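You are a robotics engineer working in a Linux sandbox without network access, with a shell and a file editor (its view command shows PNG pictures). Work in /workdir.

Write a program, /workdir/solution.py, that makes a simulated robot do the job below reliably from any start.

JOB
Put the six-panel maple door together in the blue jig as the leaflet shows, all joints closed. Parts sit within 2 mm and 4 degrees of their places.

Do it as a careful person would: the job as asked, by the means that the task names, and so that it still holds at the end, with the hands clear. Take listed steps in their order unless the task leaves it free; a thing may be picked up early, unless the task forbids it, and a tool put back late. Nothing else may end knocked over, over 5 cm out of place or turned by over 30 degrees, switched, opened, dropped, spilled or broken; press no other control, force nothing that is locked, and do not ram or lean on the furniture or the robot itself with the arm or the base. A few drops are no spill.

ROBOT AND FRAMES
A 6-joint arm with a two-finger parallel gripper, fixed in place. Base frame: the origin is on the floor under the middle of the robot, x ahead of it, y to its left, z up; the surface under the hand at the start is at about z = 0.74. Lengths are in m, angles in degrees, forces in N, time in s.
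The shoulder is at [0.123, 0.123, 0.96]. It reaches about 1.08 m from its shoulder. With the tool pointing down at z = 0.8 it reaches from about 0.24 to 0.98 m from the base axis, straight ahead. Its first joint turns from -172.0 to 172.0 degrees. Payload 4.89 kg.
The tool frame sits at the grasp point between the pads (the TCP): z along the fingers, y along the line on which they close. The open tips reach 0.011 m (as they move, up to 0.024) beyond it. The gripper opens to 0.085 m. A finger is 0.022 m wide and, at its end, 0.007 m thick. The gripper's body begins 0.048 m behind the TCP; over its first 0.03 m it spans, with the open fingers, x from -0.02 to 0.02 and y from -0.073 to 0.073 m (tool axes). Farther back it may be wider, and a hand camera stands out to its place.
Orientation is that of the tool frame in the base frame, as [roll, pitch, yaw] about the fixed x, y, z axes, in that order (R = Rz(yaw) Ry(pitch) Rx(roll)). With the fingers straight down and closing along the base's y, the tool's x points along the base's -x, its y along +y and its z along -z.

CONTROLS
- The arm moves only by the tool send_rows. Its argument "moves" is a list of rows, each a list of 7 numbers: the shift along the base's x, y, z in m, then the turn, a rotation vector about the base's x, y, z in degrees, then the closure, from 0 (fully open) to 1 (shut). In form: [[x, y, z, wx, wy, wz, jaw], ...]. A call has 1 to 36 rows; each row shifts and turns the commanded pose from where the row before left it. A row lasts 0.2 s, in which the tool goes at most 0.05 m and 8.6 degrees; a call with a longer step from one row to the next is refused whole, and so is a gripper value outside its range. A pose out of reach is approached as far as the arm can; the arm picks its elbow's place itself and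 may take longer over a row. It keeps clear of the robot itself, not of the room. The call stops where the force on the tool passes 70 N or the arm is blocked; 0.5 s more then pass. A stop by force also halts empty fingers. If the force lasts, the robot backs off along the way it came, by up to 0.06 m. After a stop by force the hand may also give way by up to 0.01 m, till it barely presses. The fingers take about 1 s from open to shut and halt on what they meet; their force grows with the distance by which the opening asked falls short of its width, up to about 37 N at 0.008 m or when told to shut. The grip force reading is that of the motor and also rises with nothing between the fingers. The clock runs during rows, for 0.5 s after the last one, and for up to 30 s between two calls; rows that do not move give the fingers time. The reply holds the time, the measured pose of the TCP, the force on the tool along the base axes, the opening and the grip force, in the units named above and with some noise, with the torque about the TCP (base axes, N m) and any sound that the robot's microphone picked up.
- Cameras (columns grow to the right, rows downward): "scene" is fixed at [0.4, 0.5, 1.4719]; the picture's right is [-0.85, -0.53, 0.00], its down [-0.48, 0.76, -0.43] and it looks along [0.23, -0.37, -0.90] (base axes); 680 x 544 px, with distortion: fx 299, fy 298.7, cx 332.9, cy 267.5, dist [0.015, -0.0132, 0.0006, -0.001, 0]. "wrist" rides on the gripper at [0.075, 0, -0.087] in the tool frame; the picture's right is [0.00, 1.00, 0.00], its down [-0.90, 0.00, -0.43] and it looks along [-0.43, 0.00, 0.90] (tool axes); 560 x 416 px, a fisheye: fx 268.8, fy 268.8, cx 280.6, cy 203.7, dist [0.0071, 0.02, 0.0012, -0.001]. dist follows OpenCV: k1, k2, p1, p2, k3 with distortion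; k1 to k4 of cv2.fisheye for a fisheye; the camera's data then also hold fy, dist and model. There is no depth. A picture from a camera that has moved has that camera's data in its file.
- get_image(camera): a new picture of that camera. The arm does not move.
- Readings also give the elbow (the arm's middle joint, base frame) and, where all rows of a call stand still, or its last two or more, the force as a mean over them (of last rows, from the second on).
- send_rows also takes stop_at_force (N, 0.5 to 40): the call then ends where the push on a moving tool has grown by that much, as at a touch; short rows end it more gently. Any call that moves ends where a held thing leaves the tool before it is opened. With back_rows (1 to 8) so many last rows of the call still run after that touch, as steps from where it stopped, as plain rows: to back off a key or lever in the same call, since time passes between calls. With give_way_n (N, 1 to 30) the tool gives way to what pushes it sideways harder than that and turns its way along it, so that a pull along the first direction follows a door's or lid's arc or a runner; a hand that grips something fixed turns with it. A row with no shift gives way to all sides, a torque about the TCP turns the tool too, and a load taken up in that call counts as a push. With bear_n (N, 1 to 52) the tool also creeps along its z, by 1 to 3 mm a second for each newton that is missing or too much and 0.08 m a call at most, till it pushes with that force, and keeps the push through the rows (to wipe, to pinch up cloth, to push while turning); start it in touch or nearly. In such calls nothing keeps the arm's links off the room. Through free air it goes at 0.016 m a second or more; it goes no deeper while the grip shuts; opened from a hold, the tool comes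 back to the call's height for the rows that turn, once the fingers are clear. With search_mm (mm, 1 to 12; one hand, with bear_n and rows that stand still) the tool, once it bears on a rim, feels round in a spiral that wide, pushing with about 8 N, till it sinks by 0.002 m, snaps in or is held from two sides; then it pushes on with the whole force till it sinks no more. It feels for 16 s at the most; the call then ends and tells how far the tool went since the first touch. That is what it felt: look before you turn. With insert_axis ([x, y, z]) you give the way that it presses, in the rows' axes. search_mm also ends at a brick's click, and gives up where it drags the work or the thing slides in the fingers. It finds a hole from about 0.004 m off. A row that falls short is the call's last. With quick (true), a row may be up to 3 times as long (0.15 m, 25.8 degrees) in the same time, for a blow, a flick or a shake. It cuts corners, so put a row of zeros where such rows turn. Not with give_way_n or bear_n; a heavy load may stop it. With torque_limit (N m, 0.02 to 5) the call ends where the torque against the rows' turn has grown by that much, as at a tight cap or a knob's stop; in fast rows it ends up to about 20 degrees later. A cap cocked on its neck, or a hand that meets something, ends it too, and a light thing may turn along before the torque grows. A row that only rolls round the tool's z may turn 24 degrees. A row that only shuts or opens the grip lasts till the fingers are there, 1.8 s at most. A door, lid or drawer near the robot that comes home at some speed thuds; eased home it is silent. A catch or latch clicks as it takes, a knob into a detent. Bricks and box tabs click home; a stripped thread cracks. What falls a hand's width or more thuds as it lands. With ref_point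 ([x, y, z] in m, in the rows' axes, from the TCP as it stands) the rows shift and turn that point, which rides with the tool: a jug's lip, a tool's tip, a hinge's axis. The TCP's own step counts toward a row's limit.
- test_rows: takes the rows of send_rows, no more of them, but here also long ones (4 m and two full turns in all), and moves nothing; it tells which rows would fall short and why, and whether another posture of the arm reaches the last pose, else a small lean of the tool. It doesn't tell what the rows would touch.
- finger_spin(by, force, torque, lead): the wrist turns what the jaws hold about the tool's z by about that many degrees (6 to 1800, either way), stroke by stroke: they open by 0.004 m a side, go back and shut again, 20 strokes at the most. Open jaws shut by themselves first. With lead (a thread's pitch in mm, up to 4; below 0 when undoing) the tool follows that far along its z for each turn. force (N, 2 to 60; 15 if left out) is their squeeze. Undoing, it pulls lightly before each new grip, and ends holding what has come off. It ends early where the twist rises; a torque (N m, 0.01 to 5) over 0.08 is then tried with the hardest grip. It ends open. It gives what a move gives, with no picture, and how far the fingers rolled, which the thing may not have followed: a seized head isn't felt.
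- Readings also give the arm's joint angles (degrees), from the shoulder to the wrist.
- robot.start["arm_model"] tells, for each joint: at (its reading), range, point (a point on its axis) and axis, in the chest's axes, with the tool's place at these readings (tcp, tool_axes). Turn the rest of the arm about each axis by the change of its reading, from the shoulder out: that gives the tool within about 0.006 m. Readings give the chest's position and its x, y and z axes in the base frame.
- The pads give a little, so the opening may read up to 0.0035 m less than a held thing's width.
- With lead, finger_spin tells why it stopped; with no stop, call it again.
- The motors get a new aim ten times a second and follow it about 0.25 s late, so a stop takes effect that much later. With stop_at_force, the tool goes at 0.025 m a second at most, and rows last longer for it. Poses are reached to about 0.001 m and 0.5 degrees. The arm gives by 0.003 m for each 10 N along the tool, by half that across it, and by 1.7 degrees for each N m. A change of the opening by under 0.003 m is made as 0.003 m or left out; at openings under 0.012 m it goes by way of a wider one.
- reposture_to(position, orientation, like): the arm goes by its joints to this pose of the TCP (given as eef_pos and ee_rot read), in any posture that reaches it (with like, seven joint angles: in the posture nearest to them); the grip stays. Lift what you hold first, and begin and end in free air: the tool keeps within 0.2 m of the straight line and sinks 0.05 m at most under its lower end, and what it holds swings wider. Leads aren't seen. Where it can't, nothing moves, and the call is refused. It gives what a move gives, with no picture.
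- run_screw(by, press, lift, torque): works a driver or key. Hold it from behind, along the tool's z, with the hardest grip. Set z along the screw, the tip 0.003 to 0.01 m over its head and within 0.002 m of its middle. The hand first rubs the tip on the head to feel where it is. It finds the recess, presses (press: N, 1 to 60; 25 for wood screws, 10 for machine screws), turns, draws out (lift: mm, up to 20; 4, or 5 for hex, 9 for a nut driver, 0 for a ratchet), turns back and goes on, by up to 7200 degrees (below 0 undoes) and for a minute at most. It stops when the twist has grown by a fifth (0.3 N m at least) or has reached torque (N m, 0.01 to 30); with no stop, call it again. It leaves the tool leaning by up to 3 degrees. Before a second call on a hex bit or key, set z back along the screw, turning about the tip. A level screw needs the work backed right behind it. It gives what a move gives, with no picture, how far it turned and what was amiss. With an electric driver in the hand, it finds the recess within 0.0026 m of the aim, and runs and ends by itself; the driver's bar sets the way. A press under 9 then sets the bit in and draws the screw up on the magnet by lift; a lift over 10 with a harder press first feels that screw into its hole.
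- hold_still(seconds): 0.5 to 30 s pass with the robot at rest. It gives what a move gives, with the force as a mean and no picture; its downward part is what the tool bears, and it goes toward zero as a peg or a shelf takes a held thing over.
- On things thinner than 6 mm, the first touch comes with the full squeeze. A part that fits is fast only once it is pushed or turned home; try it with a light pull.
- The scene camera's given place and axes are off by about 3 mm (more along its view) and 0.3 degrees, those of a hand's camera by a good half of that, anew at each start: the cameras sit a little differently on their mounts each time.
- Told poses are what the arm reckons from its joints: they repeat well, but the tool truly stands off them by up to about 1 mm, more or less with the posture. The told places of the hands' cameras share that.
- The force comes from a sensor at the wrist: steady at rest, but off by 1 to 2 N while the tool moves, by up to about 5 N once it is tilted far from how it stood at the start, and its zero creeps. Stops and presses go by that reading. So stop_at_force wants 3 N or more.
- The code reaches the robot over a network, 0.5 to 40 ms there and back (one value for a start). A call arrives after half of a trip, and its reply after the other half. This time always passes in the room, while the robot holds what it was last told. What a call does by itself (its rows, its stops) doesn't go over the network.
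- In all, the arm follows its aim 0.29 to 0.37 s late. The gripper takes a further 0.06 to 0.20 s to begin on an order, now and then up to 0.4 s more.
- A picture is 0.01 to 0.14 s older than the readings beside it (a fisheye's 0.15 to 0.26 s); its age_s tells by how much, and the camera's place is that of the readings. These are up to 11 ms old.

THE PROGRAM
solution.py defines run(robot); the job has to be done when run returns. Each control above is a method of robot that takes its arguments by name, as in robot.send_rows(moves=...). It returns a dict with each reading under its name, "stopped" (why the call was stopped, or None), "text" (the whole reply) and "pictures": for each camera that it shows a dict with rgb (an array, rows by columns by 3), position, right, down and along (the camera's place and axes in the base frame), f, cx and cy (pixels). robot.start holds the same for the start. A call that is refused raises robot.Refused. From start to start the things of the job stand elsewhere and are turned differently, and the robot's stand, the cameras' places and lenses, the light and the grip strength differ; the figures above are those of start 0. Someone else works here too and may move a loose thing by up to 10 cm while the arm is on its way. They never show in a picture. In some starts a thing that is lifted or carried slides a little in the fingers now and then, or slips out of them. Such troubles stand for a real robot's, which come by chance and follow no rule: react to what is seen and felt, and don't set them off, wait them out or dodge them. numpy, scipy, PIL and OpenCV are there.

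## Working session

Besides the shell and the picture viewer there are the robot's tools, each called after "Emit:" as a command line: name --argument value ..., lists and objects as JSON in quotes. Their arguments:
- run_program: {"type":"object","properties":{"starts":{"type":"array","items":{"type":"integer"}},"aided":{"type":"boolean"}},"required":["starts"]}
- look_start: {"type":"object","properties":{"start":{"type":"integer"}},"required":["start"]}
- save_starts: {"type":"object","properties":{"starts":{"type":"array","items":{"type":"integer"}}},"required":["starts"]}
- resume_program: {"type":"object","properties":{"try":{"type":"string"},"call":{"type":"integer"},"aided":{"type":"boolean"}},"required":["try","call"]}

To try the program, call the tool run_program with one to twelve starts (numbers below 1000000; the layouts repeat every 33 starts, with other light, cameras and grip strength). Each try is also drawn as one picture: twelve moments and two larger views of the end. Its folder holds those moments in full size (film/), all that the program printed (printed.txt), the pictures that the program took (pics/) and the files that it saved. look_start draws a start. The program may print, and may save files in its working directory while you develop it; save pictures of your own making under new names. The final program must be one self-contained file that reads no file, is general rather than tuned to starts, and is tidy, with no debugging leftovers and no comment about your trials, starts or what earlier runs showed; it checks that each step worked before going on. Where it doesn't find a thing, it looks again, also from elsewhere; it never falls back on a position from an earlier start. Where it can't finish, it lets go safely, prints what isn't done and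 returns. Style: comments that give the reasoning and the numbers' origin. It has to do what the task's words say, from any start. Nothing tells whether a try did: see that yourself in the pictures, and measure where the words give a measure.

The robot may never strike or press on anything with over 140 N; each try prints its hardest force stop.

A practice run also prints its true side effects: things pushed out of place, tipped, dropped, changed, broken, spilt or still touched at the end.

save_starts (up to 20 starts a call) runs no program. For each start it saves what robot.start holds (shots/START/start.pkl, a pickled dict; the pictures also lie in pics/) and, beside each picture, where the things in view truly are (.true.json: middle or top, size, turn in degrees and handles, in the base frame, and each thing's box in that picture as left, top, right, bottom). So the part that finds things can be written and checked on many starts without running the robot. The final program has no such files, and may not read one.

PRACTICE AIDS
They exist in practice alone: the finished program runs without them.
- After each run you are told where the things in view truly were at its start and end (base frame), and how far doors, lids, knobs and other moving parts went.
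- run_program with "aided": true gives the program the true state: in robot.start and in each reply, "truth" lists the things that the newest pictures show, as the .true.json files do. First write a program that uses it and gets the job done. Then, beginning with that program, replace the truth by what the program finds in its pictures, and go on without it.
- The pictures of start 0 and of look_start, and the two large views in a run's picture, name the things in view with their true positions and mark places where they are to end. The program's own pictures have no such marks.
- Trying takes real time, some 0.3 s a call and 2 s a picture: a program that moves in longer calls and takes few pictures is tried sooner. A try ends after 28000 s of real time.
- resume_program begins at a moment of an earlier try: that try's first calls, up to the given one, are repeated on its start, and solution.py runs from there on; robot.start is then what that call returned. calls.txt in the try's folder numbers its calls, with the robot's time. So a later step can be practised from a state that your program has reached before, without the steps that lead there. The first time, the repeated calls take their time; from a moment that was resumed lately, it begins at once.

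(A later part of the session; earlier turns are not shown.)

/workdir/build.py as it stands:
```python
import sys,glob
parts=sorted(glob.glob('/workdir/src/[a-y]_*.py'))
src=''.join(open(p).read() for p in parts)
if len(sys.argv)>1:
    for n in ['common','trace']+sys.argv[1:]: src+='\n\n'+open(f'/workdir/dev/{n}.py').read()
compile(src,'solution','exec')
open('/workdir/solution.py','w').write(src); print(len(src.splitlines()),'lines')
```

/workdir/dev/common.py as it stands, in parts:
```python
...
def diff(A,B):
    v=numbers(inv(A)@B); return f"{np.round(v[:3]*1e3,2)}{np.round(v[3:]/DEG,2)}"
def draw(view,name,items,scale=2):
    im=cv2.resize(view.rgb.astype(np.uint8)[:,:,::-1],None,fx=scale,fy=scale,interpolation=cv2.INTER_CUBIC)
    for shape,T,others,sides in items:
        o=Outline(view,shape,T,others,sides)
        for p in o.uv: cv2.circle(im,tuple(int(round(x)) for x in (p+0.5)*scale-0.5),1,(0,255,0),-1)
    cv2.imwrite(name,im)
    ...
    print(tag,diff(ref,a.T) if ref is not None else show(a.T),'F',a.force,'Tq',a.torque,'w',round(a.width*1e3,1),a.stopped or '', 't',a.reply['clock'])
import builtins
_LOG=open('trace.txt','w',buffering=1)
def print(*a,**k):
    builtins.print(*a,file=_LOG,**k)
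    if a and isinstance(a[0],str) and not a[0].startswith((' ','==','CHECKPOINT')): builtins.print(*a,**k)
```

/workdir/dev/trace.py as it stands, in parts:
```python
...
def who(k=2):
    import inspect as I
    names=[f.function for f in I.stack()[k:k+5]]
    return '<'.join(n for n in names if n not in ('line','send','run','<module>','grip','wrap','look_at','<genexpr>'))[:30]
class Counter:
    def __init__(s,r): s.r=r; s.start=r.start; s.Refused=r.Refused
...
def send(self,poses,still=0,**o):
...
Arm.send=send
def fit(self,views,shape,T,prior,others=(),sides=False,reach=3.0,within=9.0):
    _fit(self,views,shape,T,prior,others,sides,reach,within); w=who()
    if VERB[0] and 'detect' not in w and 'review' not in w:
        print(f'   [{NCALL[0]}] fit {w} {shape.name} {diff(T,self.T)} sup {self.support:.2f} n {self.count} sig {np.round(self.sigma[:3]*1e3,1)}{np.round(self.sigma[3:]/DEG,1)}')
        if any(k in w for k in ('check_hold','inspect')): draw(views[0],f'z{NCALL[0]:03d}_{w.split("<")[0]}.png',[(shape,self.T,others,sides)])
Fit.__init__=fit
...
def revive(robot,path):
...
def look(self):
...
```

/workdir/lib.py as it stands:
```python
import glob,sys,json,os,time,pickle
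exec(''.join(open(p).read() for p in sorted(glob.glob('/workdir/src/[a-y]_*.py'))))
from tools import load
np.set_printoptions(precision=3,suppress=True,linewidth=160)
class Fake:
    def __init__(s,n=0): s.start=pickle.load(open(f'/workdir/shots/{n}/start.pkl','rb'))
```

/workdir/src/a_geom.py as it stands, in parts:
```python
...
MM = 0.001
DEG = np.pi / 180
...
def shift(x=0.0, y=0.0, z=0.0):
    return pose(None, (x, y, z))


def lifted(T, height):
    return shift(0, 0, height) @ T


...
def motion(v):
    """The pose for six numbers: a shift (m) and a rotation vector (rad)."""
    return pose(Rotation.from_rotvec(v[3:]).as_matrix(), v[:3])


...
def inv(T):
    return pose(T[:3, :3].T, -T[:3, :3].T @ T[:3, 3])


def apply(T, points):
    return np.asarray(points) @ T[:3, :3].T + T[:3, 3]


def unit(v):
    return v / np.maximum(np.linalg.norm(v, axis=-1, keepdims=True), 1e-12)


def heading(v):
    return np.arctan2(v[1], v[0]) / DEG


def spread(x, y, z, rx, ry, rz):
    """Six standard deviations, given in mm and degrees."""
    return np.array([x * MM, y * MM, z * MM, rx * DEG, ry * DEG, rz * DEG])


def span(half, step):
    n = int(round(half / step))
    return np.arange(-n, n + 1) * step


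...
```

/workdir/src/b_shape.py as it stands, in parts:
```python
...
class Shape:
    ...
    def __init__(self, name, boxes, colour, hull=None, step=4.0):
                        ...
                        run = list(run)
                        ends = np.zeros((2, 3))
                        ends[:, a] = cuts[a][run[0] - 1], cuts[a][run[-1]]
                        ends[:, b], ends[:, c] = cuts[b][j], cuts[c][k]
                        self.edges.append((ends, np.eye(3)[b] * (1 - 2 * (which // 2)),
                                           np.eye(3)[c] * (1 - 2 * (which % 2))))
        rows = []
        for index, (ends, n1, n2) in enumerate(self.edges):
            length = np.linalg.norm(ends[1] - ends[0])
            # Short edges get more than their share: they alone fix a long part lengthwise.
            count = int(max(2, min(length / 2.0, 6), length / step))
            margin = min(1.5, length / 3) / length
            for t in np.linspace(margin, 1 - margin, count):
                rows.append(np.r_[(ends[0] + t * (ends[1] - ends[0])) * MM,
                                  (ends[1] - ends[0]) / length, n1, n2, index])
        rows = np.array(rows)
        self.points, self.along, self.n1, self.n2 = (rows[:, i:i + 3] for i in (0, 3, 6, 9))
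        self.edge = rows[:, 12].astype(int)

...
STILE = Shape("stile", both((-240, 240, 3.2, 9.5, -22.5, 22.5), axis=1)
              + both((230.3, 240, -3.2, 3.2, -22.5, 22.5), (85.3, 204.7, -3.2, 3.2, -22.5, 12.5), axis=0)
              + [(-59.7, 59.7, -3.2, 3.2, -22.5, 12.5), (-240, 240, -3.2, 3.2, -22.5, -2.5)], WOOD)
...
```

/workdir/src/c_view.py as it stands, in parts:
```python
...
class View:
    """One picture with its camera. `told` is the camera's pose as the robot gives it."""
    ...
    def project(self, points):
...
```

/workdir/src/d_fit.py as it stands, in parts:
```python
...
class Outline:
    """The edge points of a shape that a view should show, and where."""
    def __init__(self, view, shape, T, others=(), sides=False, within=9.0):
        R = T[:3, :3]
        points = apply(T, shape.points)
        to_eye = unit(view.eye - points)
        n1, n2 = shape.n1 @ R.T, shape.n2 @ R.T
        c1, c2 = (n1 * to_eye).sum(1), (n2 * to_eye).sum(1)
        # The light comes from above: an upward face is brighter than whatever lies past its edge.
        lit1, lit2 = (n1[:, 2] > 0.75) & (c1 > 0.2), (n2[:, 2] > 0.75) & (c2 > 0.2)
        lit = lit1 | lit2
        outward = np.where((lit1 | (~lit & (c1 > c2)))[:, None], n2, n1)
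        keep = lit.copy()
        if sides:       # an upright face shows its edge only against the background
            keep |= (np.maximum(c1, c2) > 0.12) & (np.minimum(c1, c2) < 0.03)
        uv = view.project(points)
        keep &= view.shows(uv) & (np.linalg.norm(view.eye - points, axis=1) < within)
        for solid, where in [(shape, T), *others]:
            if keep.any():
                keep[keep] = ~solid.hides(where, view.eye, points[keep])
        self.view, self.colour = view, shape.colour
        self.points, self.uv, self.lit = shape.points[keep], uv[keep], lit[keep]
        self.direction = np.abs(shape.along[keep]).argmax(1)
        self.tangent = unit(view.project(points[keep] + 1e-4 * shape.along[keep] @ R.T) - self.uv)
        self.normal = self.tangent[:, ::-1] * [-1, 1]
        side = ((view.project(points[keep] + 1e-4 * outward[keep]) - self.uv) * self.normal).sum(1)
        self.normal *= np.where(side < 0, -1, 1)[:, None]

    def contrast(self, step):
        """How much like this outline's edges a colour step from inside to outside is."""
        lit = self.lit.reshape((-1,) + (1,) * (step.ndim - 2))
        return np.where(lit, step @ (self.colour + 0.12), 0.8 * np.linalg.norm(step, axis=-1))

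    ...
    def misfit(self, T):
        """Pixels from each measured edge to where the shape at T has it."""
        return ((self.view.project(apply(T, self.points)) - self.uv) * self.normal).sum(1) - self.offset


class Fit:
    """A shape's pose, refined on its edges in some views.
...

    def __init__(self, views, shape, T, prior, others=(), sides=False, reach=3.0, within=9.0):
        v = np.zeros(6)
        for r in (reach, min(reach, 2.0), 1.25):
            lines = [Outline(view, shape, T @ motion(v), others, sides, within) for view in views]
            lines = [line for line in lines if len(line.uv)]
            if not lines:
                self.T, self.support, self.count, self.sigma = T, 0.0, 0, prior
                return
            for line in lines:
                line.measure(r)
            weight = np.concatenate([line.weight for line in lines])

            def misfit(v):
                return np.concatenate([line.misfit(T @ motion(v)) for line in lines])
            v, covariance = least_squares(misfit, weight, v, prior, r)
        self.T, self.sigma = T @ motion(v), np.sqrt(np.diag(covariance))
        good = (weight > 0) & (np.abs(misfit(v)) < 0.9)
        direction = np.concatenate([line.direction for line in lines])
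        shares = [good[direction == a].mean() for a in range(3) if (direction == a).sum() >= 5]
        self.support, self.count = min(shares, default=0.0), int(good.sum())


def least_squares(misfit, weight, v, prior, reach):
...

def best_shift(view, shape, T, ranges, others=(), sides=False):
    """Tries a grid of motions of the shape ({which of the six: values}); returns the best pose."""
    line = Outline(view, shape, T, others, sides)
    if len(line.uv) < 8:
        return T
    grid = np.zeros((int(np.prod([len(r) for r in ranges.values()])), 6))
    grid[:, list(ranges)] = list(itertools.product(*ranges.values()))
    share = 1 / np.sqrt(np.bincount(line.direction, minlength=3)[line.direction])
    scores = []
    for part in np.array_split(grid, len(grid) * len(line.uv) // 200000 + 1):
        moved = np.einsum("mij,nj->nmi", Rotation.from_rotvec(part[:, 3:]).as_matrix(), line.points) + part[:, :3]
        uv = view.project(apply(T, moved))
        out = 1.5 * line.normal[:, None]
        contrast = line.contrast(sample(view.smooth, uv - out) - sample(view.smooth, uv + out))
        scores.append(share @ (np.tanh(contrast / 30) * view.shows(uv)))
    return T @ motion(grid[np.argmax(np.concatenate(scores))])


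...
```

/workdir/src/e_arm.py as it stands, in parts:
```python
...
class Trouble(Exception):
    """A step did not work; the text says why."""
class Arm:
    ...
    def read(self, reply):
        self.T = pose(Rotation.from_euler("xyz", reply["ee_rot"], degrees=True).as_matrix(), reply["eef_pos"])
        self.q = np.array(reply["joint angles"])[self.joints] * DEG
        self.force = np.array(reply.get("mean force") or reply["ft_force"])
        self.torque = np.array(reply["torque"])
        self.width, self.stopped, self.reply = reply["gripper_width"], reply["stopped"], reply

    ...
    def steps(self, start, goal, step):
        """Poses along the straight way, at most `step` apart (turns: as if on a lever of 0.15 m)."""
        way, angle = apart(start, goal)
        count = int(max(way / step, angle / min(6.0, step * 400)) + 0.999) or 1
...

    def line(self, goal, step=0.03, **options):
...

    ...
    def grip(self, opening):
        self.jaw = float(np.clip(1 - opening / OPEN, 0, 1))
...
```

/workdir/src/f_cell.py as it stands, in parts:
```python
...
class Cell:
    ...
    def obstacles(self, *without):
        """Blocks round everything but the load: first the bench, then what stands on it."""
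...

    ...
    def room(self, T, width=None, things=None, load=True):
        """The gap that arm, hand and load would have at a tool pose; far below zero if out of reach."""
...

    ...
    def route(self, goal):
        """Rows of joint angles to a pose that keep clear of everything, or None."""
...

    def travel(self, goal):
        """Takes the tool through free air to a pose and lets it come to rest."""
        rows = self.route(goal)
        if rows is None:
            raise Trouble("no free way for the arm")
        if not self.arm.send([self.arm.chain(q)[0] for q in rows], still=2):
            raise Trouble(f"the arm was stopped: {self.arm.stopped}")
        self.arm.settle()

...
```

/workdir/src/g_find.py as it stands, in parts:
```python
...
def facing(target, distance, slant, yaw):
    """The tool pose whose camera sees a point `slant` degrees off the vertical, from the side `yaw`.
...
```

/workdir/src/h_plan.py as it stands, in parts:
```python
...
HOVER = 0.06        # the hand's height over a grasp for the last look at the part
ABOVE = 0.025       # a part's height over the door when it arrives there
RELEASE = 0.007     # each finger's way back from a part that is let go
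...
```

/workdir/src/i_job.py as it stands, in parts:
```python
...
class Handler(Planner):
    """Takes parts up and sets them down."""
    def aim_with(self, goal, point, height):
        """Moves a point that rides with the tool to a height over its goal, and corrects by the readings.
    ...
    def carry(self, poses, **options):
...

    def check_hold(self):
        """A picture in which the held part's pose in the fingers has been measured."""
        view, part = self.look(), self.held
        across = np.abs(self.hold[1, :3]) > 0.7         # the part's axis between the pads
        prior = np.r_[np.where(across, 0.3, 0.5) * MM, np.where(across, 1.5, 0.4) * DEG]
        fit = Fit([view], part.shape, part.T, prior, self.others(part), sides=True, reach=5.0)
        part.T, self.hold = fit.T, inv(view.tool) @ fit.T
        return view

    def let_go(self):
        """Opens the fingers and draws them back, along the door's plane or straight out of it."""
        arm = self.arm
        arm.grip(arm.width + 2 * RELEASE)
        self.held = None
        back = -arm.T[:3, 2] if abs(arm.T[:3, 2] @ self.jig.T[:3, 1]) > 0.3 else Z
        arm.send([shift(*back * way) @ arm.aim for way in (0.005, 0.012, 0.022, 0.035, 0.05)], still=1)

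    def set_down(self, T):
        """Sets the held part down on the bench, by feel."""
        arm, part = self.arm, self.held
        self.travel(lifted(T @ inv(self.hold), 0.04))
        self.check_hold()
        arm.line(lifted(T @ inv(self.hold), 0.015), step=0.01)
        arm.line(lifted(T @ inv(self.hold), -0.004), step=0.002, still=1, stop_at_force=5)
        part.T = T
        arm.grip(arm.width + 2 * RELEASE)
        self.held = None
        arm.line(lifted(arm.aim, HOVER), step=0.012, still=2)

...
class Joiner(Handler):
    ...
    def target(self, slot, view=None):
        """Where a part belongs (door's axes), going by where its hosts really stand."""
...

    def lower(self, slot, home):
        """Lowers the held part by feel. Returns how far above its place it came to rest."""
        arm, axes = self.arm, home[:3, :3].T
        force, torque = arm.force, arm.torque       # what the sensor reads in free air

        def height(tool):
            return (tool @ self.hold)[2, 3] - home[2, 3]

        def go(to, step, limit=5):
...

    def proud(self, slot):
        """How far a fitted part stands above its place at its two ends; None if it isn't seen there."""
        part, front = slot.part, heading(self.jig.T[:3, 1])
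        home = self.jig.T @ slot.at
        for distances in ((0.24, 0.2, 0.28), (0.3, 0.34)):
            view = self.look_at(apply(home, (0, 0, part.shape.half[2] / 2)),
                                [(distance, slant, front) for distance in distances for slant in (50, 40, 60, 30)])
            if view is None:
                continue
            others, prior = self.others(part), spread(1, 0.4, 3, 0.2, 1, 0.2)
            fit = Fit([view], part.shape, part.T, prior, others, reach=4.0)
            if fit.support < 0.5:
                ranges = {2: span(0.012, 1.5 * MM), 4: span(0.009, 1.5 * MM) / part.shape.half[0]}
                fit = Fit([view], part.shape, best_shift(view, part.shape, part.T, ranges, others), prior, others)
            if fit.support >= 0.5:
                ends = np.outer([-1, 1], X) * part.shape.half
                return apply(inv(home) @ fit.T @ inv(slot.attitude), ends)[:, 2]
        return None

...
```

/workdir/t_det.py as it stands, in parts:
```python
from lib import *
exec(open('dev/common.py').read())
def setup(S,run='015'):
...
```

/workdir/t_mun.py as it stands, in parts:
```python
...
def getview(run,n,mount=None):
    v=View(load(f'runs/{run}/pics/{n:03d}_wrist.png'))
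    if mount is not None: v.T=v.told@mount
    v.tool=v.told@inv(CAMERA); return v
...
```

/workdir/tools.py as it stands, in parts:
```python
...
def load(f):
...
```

View /workdir/view/a.png

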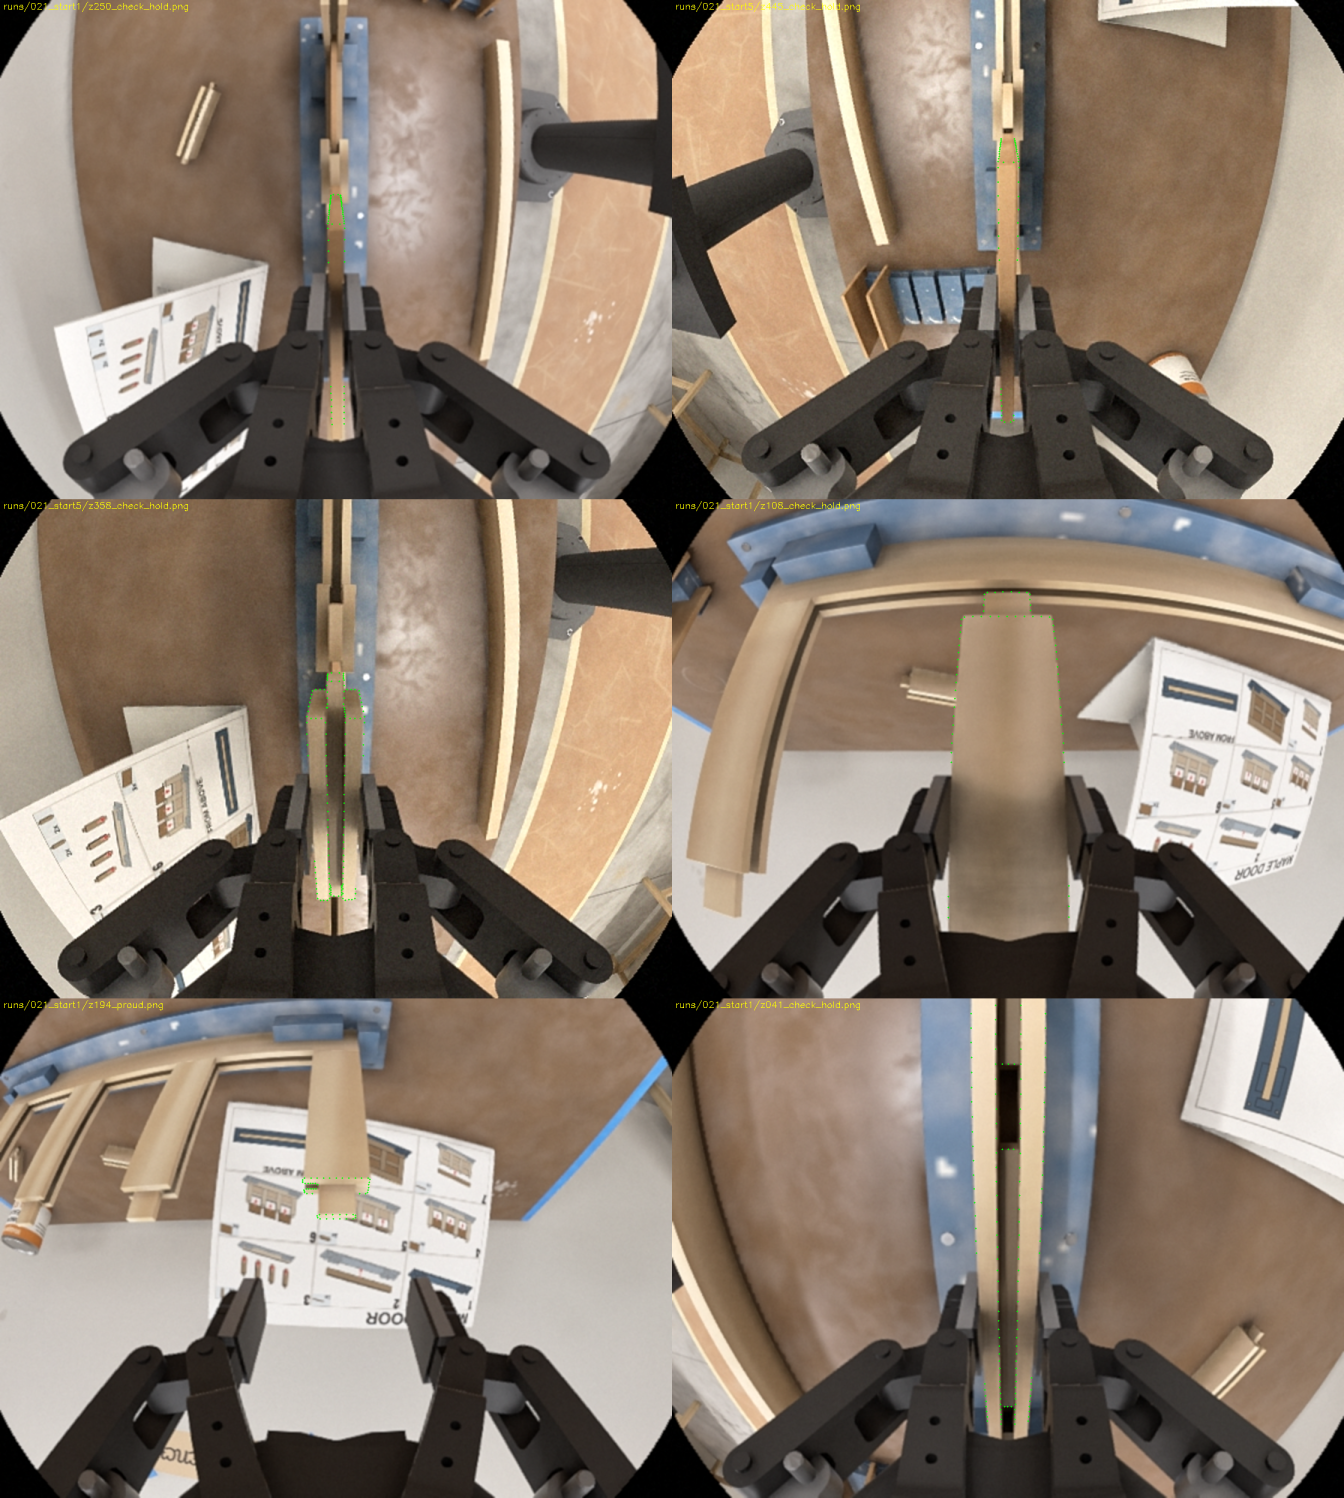

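```bash
cd /workdir && python3 - <<'E'
s=open('t_mun.py').read()
s=s.replace("    v=View(load(f'runs/{run}/pics/{n:03d}_wrist.png'))","""    calls=[int(l.split()[0]) for l in open(f'runs/{run}/calls.txt') if 'get_image' in l and l[0].isdigit()]
    files=sorted(glob.glob(f'runs/{run}/pics/*_wrist.png'),key=lambda f:int(os.path.basename(f).split('_')[0]))
    v=View(load(files[calls.index(n)-len(calls)]))""")
open('t_mun.py','w').write(s)
E
python3 t_mun.py
```

```text
0.75 [ 0.1  0.1 -0.2 -0.2 -0.9 -0.9  2.2  2.2  3.2  3.2  0.5  0.5  0.2  0.2 -0.4  0.2  0.2  0.2  0.7  0.7  0.7  0.6  0.6  0.6] [1 1 1 1 0 0 0 0 0 0 1 1 1 1 1 1 1 1 1 1 1 1 1 1]
0.6666666666666666 [-0.1  0.  -0.3  3.2  3.2  3.2  3.2  3.2  3.2  3.2  0.4  0.4  0.4  0.3  0.1  0.4  0.4  0.3  0.4  0.4  0.4  0.2  0.3  0.3] [1 1 0 0 0 0 0 0 0 0 1 1 1 1 1 1 1 1 1 1 1 1 1 1]
0.5416666666666666 [ 0.   0.1  3.2  3.2  3.2  3.2  3.2  3.2  0.7  0.7  1.  -2.4 -0.   0.   0.   0.1  0.1  0.   0.1  0.1  0.1 -0.2 -0.7 -1.1] [1 1 0 0 0 0 0 0 0 0 1 1 1 1 1 1 1 1 1 1 1 1 1 1]
0.6666666666666666 [ 0.  -0.   2.4  2.5  3.2  3.2  3.2  3.2 -0.7 -0.6 -0.3  0.1  0.1  0.1  0.1  0.1  0.1  0.1  0.1  0.1  0.   0.1  0.1  0. ] [1 1 0 0 0 0 0 0 0 0 1 1 1 1 1 1 1 1 1 1 1 1 1 1]
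```

View /workdir/view/a.png

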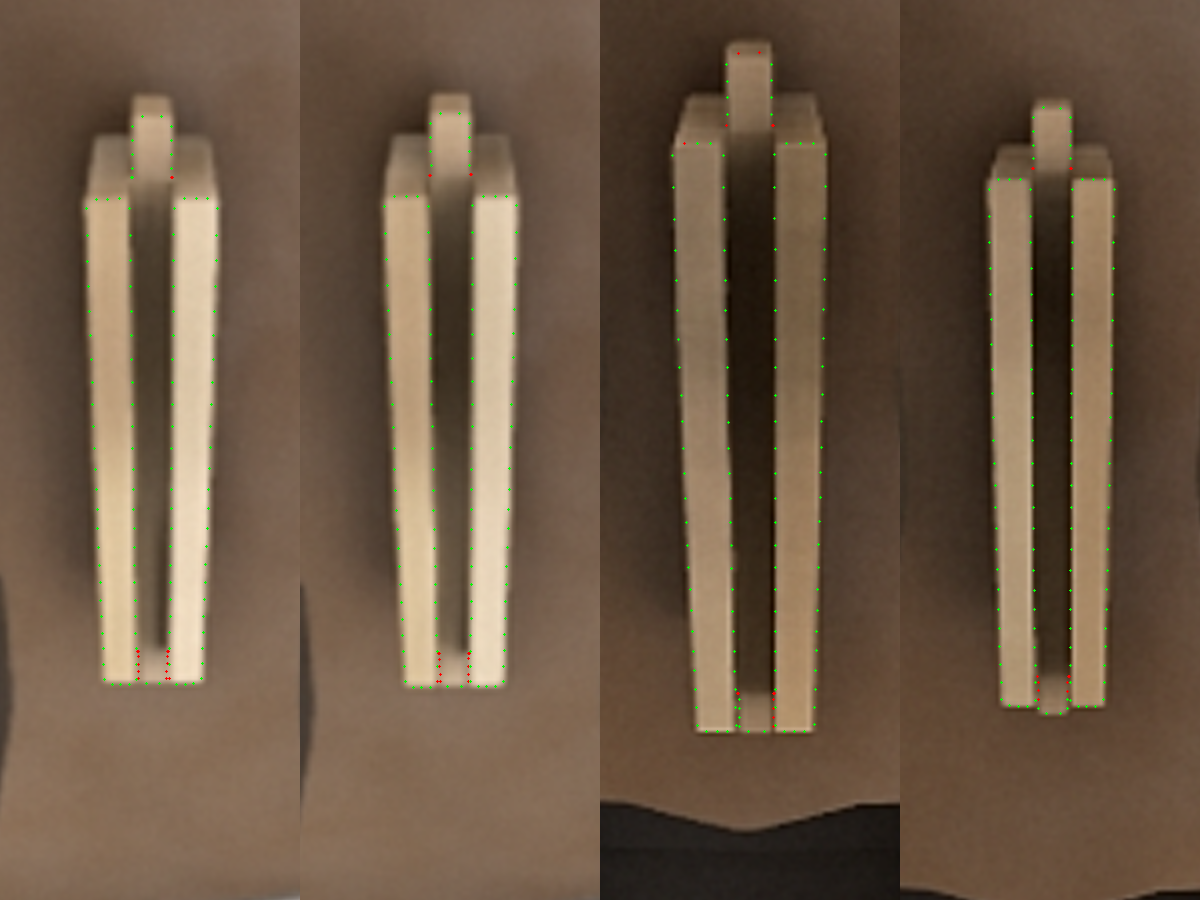

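```bash
cd /workdir && python3 - <<'E'
def sub(p,a,b,n=1):
    s=open(p).read(); assert s.count(a)>=1,(p,a); open(p,'w').write(s.replace(a,b) if n==0 else s.replace(a,b,n))
sub('src/b_shape.py',"""            length = np.linalg.norm(ends[1] - ends[0])
""","""            length = np.linalg.norm(ends[1] - ends[0])
            if length < 1:
                continue
""")
sub('src/d_fit.py',"""        return np.where(lit, step @ (self.colour + 0.12), 0.8 * np.linalg.norm(step, axis=-1))""",
"""        # Against white paper only the hue tells.
        signed = np.maximum(step @ (self.colour + 0.12), (step[..., 0] - step[..., 2]) * self.colour[0])
        return np.where(lit, signed, 0.8 * np.linalg.norm(step, axis=-1))""")
sub('src/d_fit.py',"""        self.points, self.uv, self.lit = shape.points[keep], uv[keep], lit[keep]
        self.direction = np.abs(shape.along[keep]).argmax(1)""","""        self.points, self.uv, self.lit = shape.points[keep], uv[keep], lit[keep] & (not sides)
        self.direction = np.abs(shape.along[keep]).argmax(1)
        self.share = np.bincount(shape.edge[keep])[shape.edge[keep]] ** -0.7      # short edges count, too""")
sub('src/d_fit.py',"""    def __init__(self, views, shape, T, prior, others=(), sides=False, reach=3.0, within=9.0):
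        v = np.zeros(6)
        for r in (reach, min(reach, 2.0), 1.25):
            lines = [Outline(view, shape, T @ motion(v), others, sides, within) for view in views]""",
"""    def __init__(self, views, shape, T, prior, others=(), sides=False, reach=3.0, within=9.0, frame=None):
        v, frame = np.zeros(6), T if frame is None else frame
        rest = inv(frame) @ T
        for r in (reach, min(reach, 2.0), 1.25):
            lines = [Outline(view, shape, frame @ motion(v) @ rest, others, sides, within) for view in views]""")
sub('src/d_fit.py',"self.T, self.support, self.count, self.sigma = T, 0.0, 0, prior","self.T, self.support, self.count, self.score, self.sigma = T, 0.0, 0, 0.0, prior")
sub('src/d_fit.py',"line.misfit(T @ motion(v)) for","line.misfit(frame @ motion(v) @ rest) for")
sub('src/d_fit.py',"self.T, self.sigma = T @ motion(v), np.sqrt","self.T, self.sigma = frame @ motion(v) @ rest, np.sqrt")
sub('src/d_fit.py',"""int(good.sum())
""","""int(good.sum())
        self.score = np.average(weight * np.exp(-(misfit(v) / 0.8) ** 2), weights=np.concatenate([line.share for line in lines]))
""")
sub('src/d_fit.py',"""def best_shift(view, shape, T, ranges, others=(), sides=False):""","""def best_shift(view, shape, T, ranges, others=(), sides=False, frame=None):""")
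sub('src/d_fit.py',"""    share = 1 / np.sqrt(np.bincount(line.direction, minlength=3)[line.direction])
    scores = []""","""    share = 1 / np.sqrt(np.bincount(line.direction, minlength=3)[line.direction])
    frame, scores = T if frame is None else frame, []
    points = apply(inv(frame) @ T, line.points)""")
sub('src/d_fit.py',"as_matrix(), line.points) + part[:, :3]\n        uv = view.project(apply(T, moved))","as_matrix(), points) + part[:, :3]\n        uv = view.project(apply(frame, moved))")
sub('src/d_fit.py',"return T @ motion(grid[np.argmax(np.concatenate(scores))])","return frame @ motion(grid[np.argmax(np.concatenate(scores))]) @ inv(frame) @ T")

p='src/i_job.py'; s=open(p).read()
a=s.index('    def check_hold(self):'); b=s.index('    def let_go(self):')
s=s[:a]+'''    def check_hold(self):
        """A picture in which the held part's pose in the fingers has been measured."""
        view, part = self.look(), self.held
        others, pads = self.others(part), view.tool @ shift(0, 0, 0.01)
        fit = Fit([view], part.shape, part.T, spread(0.5, 0.3, 0.5, 0.4, 0.5, 0.4), others, sides=True, frame=pads)
        # It may have slid along the pads or swivelled between them.
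        ranges = {0: span(6 * MM, MM), 2: span(6 * MM, MM) + 3 * MM, 4: span(12 * DEG, 0.5 * DEG)}
        start = best_shift(view, part.shape, fit.T, ranges, others, sides=True, frame=pads)
        slid = Fit([view], part.shape, start, spread(2, 0.1, 2, 0.1, 2, 0.1), others, sides=True, frame=pads)
        part.T = (slid if slid.score > fit.score + 0.08 else fit).T
        self.hold = inv(view.tool) @ part.T
        return view

'''+s[b:]
a=s.index('    def lower(self, slot, home):'); b=s.index('    def proud(self, slot):')
s=s[:a]+'''    def lower(self, slot, home, floor):
        """Lowers the held part by feel, down to a height over its place. Returns the height it got to."""
        arm, axes = self.arm, home[:3, :3].T
        force, torque = arm.force, arm.torque       # what the sensor reads in free air

        def height(tool):
            return (tool @ self.hold)[2, 3] - home[2, 3]

        def go(to, step, limit):
            return arm.line(lifted(arm.aim, to - height(arm.aim)), step=step, still=2, stop_at_force=limit)

        last, stride, nudges = np.zeros(3), 0.0, 0
        while nudges < 14:
            now = height(arm.aim)
            ahead = slot.catches[slot.catches - 4.5 * MM < now]
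            if now < floor + 0.1 * MM or (not floor and not len(ahead)):
                break
            # Past a catch in small steps: 6 N on one end, which takes 2.5 mm, would swivel the part in the
            # fingers. They begin 4.5 mm early, in case it has slid down in them.
            stopped = not go(max(floor, min(now - 2 * MM, ahead.max(initial=-1) + 4.5 * MM)), 0.005, 7)
            push = axes @ (arm.force - force)
            foot = apply(arm.T @ self.hold, (0, 0, 0)) - slot.shape.half[2] * Z
            twist = axes[1] @ (arm.torque - torque + np.cross(arm.T[:3, 3] - foot, arm.force - force))
            if not (stopped or push[2] > 2.5 or (slot.shape is STILE and abs(twist) > 0.2)):
                continue
            # A lead-in pushes the right way. An end that lands on a flat shows by its torque.
            way = np.sign(push) * (np.abs(push) > 1.2) * [1, 1, 0]
            if abs(twist) > 0.08 and slot.shape.kind != "rail" and slot not in self.steps[-1]:
                way[0] = np.sign(twist)
            if not way.any() or height(arm.T) < slot.catches[-1] - 2.5 * MM:
                return height(arm.T)
            # A muntin has 0.4 mm of play; longer strides follow only while the way stays the same.
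            stride = min(stride + 0.2 * MM, 1.2 * MM) if way @ last > 0 else 0.5 * MM
            last, nudges = way, nudges + 1
            clear = lifted(arm.aim, height(arm.T) + 2 * MM - height(arm.aim))      # or the host would be dragged along
            arm.send([clear, clear, shift(*axes.T @ way * stride) @ clear], still=1)
        if not floor and nudges < 14:
            go(-4 * MM, 0.0015, 7)      # too deep by what the arm gives, to press it home
        return height(arm.T)

    def deepest(self, slot, goal):
        """The least height over its place at which the held part can be let go, for the hand's sake."""
        things, width = self.obstacles()[1:], self.arm.width + 2 * RELEASE
        for height in np.arange(slot.short, slot.catches[0] / 2, 0.002):
            if self.room(lifted(goal @ inv(self.hold), height), width, things, load=False) > MM:
                return height
        raise Trouble(f"the hand has no room to set the {slot.name}")

    def insert(self, plan):
        """Puts the held part in its place and lets go."""
        arm, slot, part = self.arm, plan.slot, self.held
        entry, foot = slot.catches[0], shift(0, 0, -part.shape.half[2])
        # A part that the camera sees edge on shows best beside the door, against the blue plate.
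        aside = shift(0, 0.022 + part.shape.half[1] if part.shape.kind in ("panel", "muntin") else 0, 0)

        def tool_at(place, height):
            return lifted(place @ plan.attitude, entry + height) @ inv(self.hold)
        self.travel(tool_at(self.target(slot) @ aside, ABOVE))
        for dx, dy in ((0, 0), (0, 0), (0, 1.5), (0, -1.5), (2.5, 0), (-2.5, 0)):
            self.carry(arm.steps(arm.aim, tool_at(self.target(slot) @ aside, 0.018), 0.01))
            home = self.target(slot, self.check_hold())
            floor = self.deepest(slot, home @ plan.attitude)
            self.carry(arm.steps(arm.aim, tool_at(home, 0.014), 0.01))
            self.aim_with(home @ shift(dx * MM, dy * MM) @ foot, self.hold @ inv(plan.attitude) @ foot, entry + 0.007)
            # Once it is past its last catch, a part can't but go home.
            if self.lower(slot, home, floor) < max(floor + 3 * MM, slot.catches[-1] - 2.5 * MM):
                break
            self.carry(arm.steps(arm.aim, lifted(arm.aim, (home - arm.aim @ self.hold)[2, 3] + entry + 0.018), 0.008))
        else:
            raise Trouble(f"the {slot.name} doesn't go in")
        part.T, part.fitted, slot.part, slot.attitude = home @ plan.attitude, True, part, plan.attitude
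        self.let_go()

'''+s[b:]
s=s.replace("""[(distance, slant, front) for distance in distances for slant in (50, 40, 60, 30)])""",
"""[(distance, slant, front + swerve) for swerve in (0, 25, -25)
                                 for distance in distances for slant in (50, 40, 60, 30)])""")
open(p,'w').write(s)
sub('dev/trace.py',"""def fit(self,views,shape,T,prior,others=(),sides=False,reach=3.0,within=9.0):
    _fit(self,views,shape,T,prior,others,sides,reach,within); w=who()""","""def fit(self,views,shape,T,prior,others=(),sides=False,reach=3.0,within=9.0,frame=None):
    _fit(self,views,shape,T,prior,others,sides,reach,within,frame); w=who()""")
sub('dev/trace.py',"n {self.count} sig","n {self.count} sc {self.score:.2f} sig")
sub('dev/trace.py',"        if any(k in w for k in ('check_hold','inspect')): draw","        if w.startswith('proud'): draw")
open('dev/trace.py','a').write('''
_ch=Handler.check_hold
def check_hold(self):
    old=self.hold; v=_ch(self); p=self.held; r=LAST[0]
    ts=[t for t in r.get('truth',[]) if t['name'].split()[-1]==p.shape.kind]
    t=min(ts,key=lambda t:np.linalg.norm(np.array(t['centre'])-p.T[:3,3])) if ts else None
    pickle.dump(dict(rgb=v.rgb.astype(np.uint8),view={k:x for k,x in v.__dict__.items() if k not in ('rgb','smooth')},hold=old,shape=p.shape.name,others=[(s.name,T) for s,T in self.others(p)],truth=t,jig=self.jig.T),open(f'h{NCALL[0]:03d}.pkl','wb'))
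    print(f'   [{NCALL[0]}] HOLD {p.shape.name} change',diff(old,self.hold),'after',np.round(self.jig.T[:3,:3].T@(np.array(t['centre'])-p.T[:3,3])*1e3,1) if t else '')
    draw(v,f'z{NCALL[0]:03d}_hold.png',[(p.shape,p.T,self.others(p),True)])
    return v
Handler.check_hold=check_hold
''')
E
cat > t_view.py <<'E'
from lib import *
exec(open('dev/common.py').read().replace("'trace.txt'","'/dev/null'").split('import builtins')[0]); exec(open('dev/trace.py').read())
f=Fake(4); f.Refused=Exception; st=f.start; f.start={}
c=revive(f,'runs/021_start4/c8.pkl'); slot=c.steps[3][0]; home=c.jig.T@slot.at; front=heading(c.jig.T[:3,1])
for d in (0.24,0.2,0.28,0.34):
  print(d,[[round(c.room(facing(apply(home,(0,0,0.007)),d,s,front+w))*1e3) for s in (50,40,60,30)] for w in (0,25,-25)])
g=facing(apply(home,(0,0,0.007)),0.24,50,front); print(c.route(g) is not None)
E
python3 t_view.py; grep -n "302\]" runs/021_start4/trace.txt | cut -c1-150; tail -5 runs/021_start4/calls.txt
```

```text
0.24 [[50, 50, 50, 42], [42, 35, 50, 35], [42, 36, 50, 35]]
0.2 [[31, 25, 32, 25], [22, 24, 23, 26], [22, 25, 24, 26]]
0.28 [[50, 50, 50, 50], [50, 50, 50, 50], [50, 50, 50, 50]]
0.34 [[50, 50, 50, 50], [50, 50, 50, 50], [50, 50, 50, 50]]
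True
348:   [302] let_go<insert<put_in<keep_at<g err [ 0.1 -0.  -0.1] F [-0.6  0.  -0.6] Tq [ 0.01 -0.08 -0.01] w 32.8  
298 534.2 s send_rows
299 535.5 s send_rows
300 537.2 s send_rows
301 538.2 s send_rows
302 540.1 s send_rows
```

```bash
cd /workdir && cat > sub.py <<'E'
def sub(p,a,b):
    s=open(p).read(); assert s.count(a)==1,(p,s.count(a),a); open(p,'w').write(s.replace(a,b))
def cut(p,a,b,new):
    s=open(p).read(); i=s.index(a); j=s.index(b,i) if b else len(s); open(p,'w').write(s[:i]+new+s[j:])
E
python3 - <<'E'
from sub import *
sub('src/f_cell.py','''    def travel(self, goal):
        """Takes the tool through free air to a pose and lets it come to rest."""
        rows = self.route(goal)
''','''    def withdraw(self):
        """Backs the hand straight out of a tight spot, upward or against its fingers, whichever is roomier."""
        arm, things, options = self.arm, self.obstacles(), []
        for back in (Z, -arm.T[:3, 2], unit(Z - arm.T[:3, 2])):
            poses, gaps = [], []
            for way in np.r_[0.005, 0.012, np.arange(0.022, 0.2, 0.014)]:
                T = shift(*back * way) @ arm.aim
                gap = self.room(T, things=things)
                if gap == -1 or (way > 0.05 and gaps[-1] > 0.022):
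                    break
                poses.append(T)
                gaps.append(gap)
            if poses:
                options.append((min(*gaps, 3 * MM) + min(gaps[-1], 0.022) / 10, poses))
        if options:
            arm.send(max(options, key=lambda option: option[0])[1], still=1)

    def travel(self, goal):
        """Takes the tool through free air to a pose and lets it come to rest."""
        rows = self.route(goal)
        if rows is None:
            self.withdraw()
            rows = self.route(goal)
''')
cut('src/i_job.py','    def let_go(self):','    def set_down','''    def let_go(self):
        self.arm.grip(self.arm.width + 2 * RELEASE)
        self.held = None
        self.withdraw()

''')
sub('src/i_job.py','''        arm.grip(arm.width + 2 * RELEASE)
        self.held = None
        arm.line(lifted(arm.aim, HOVER), step=0.012, still=2)
''','''        self.let_go()
''')
E
python3 build.py e5
```

```text
1633 lines
```

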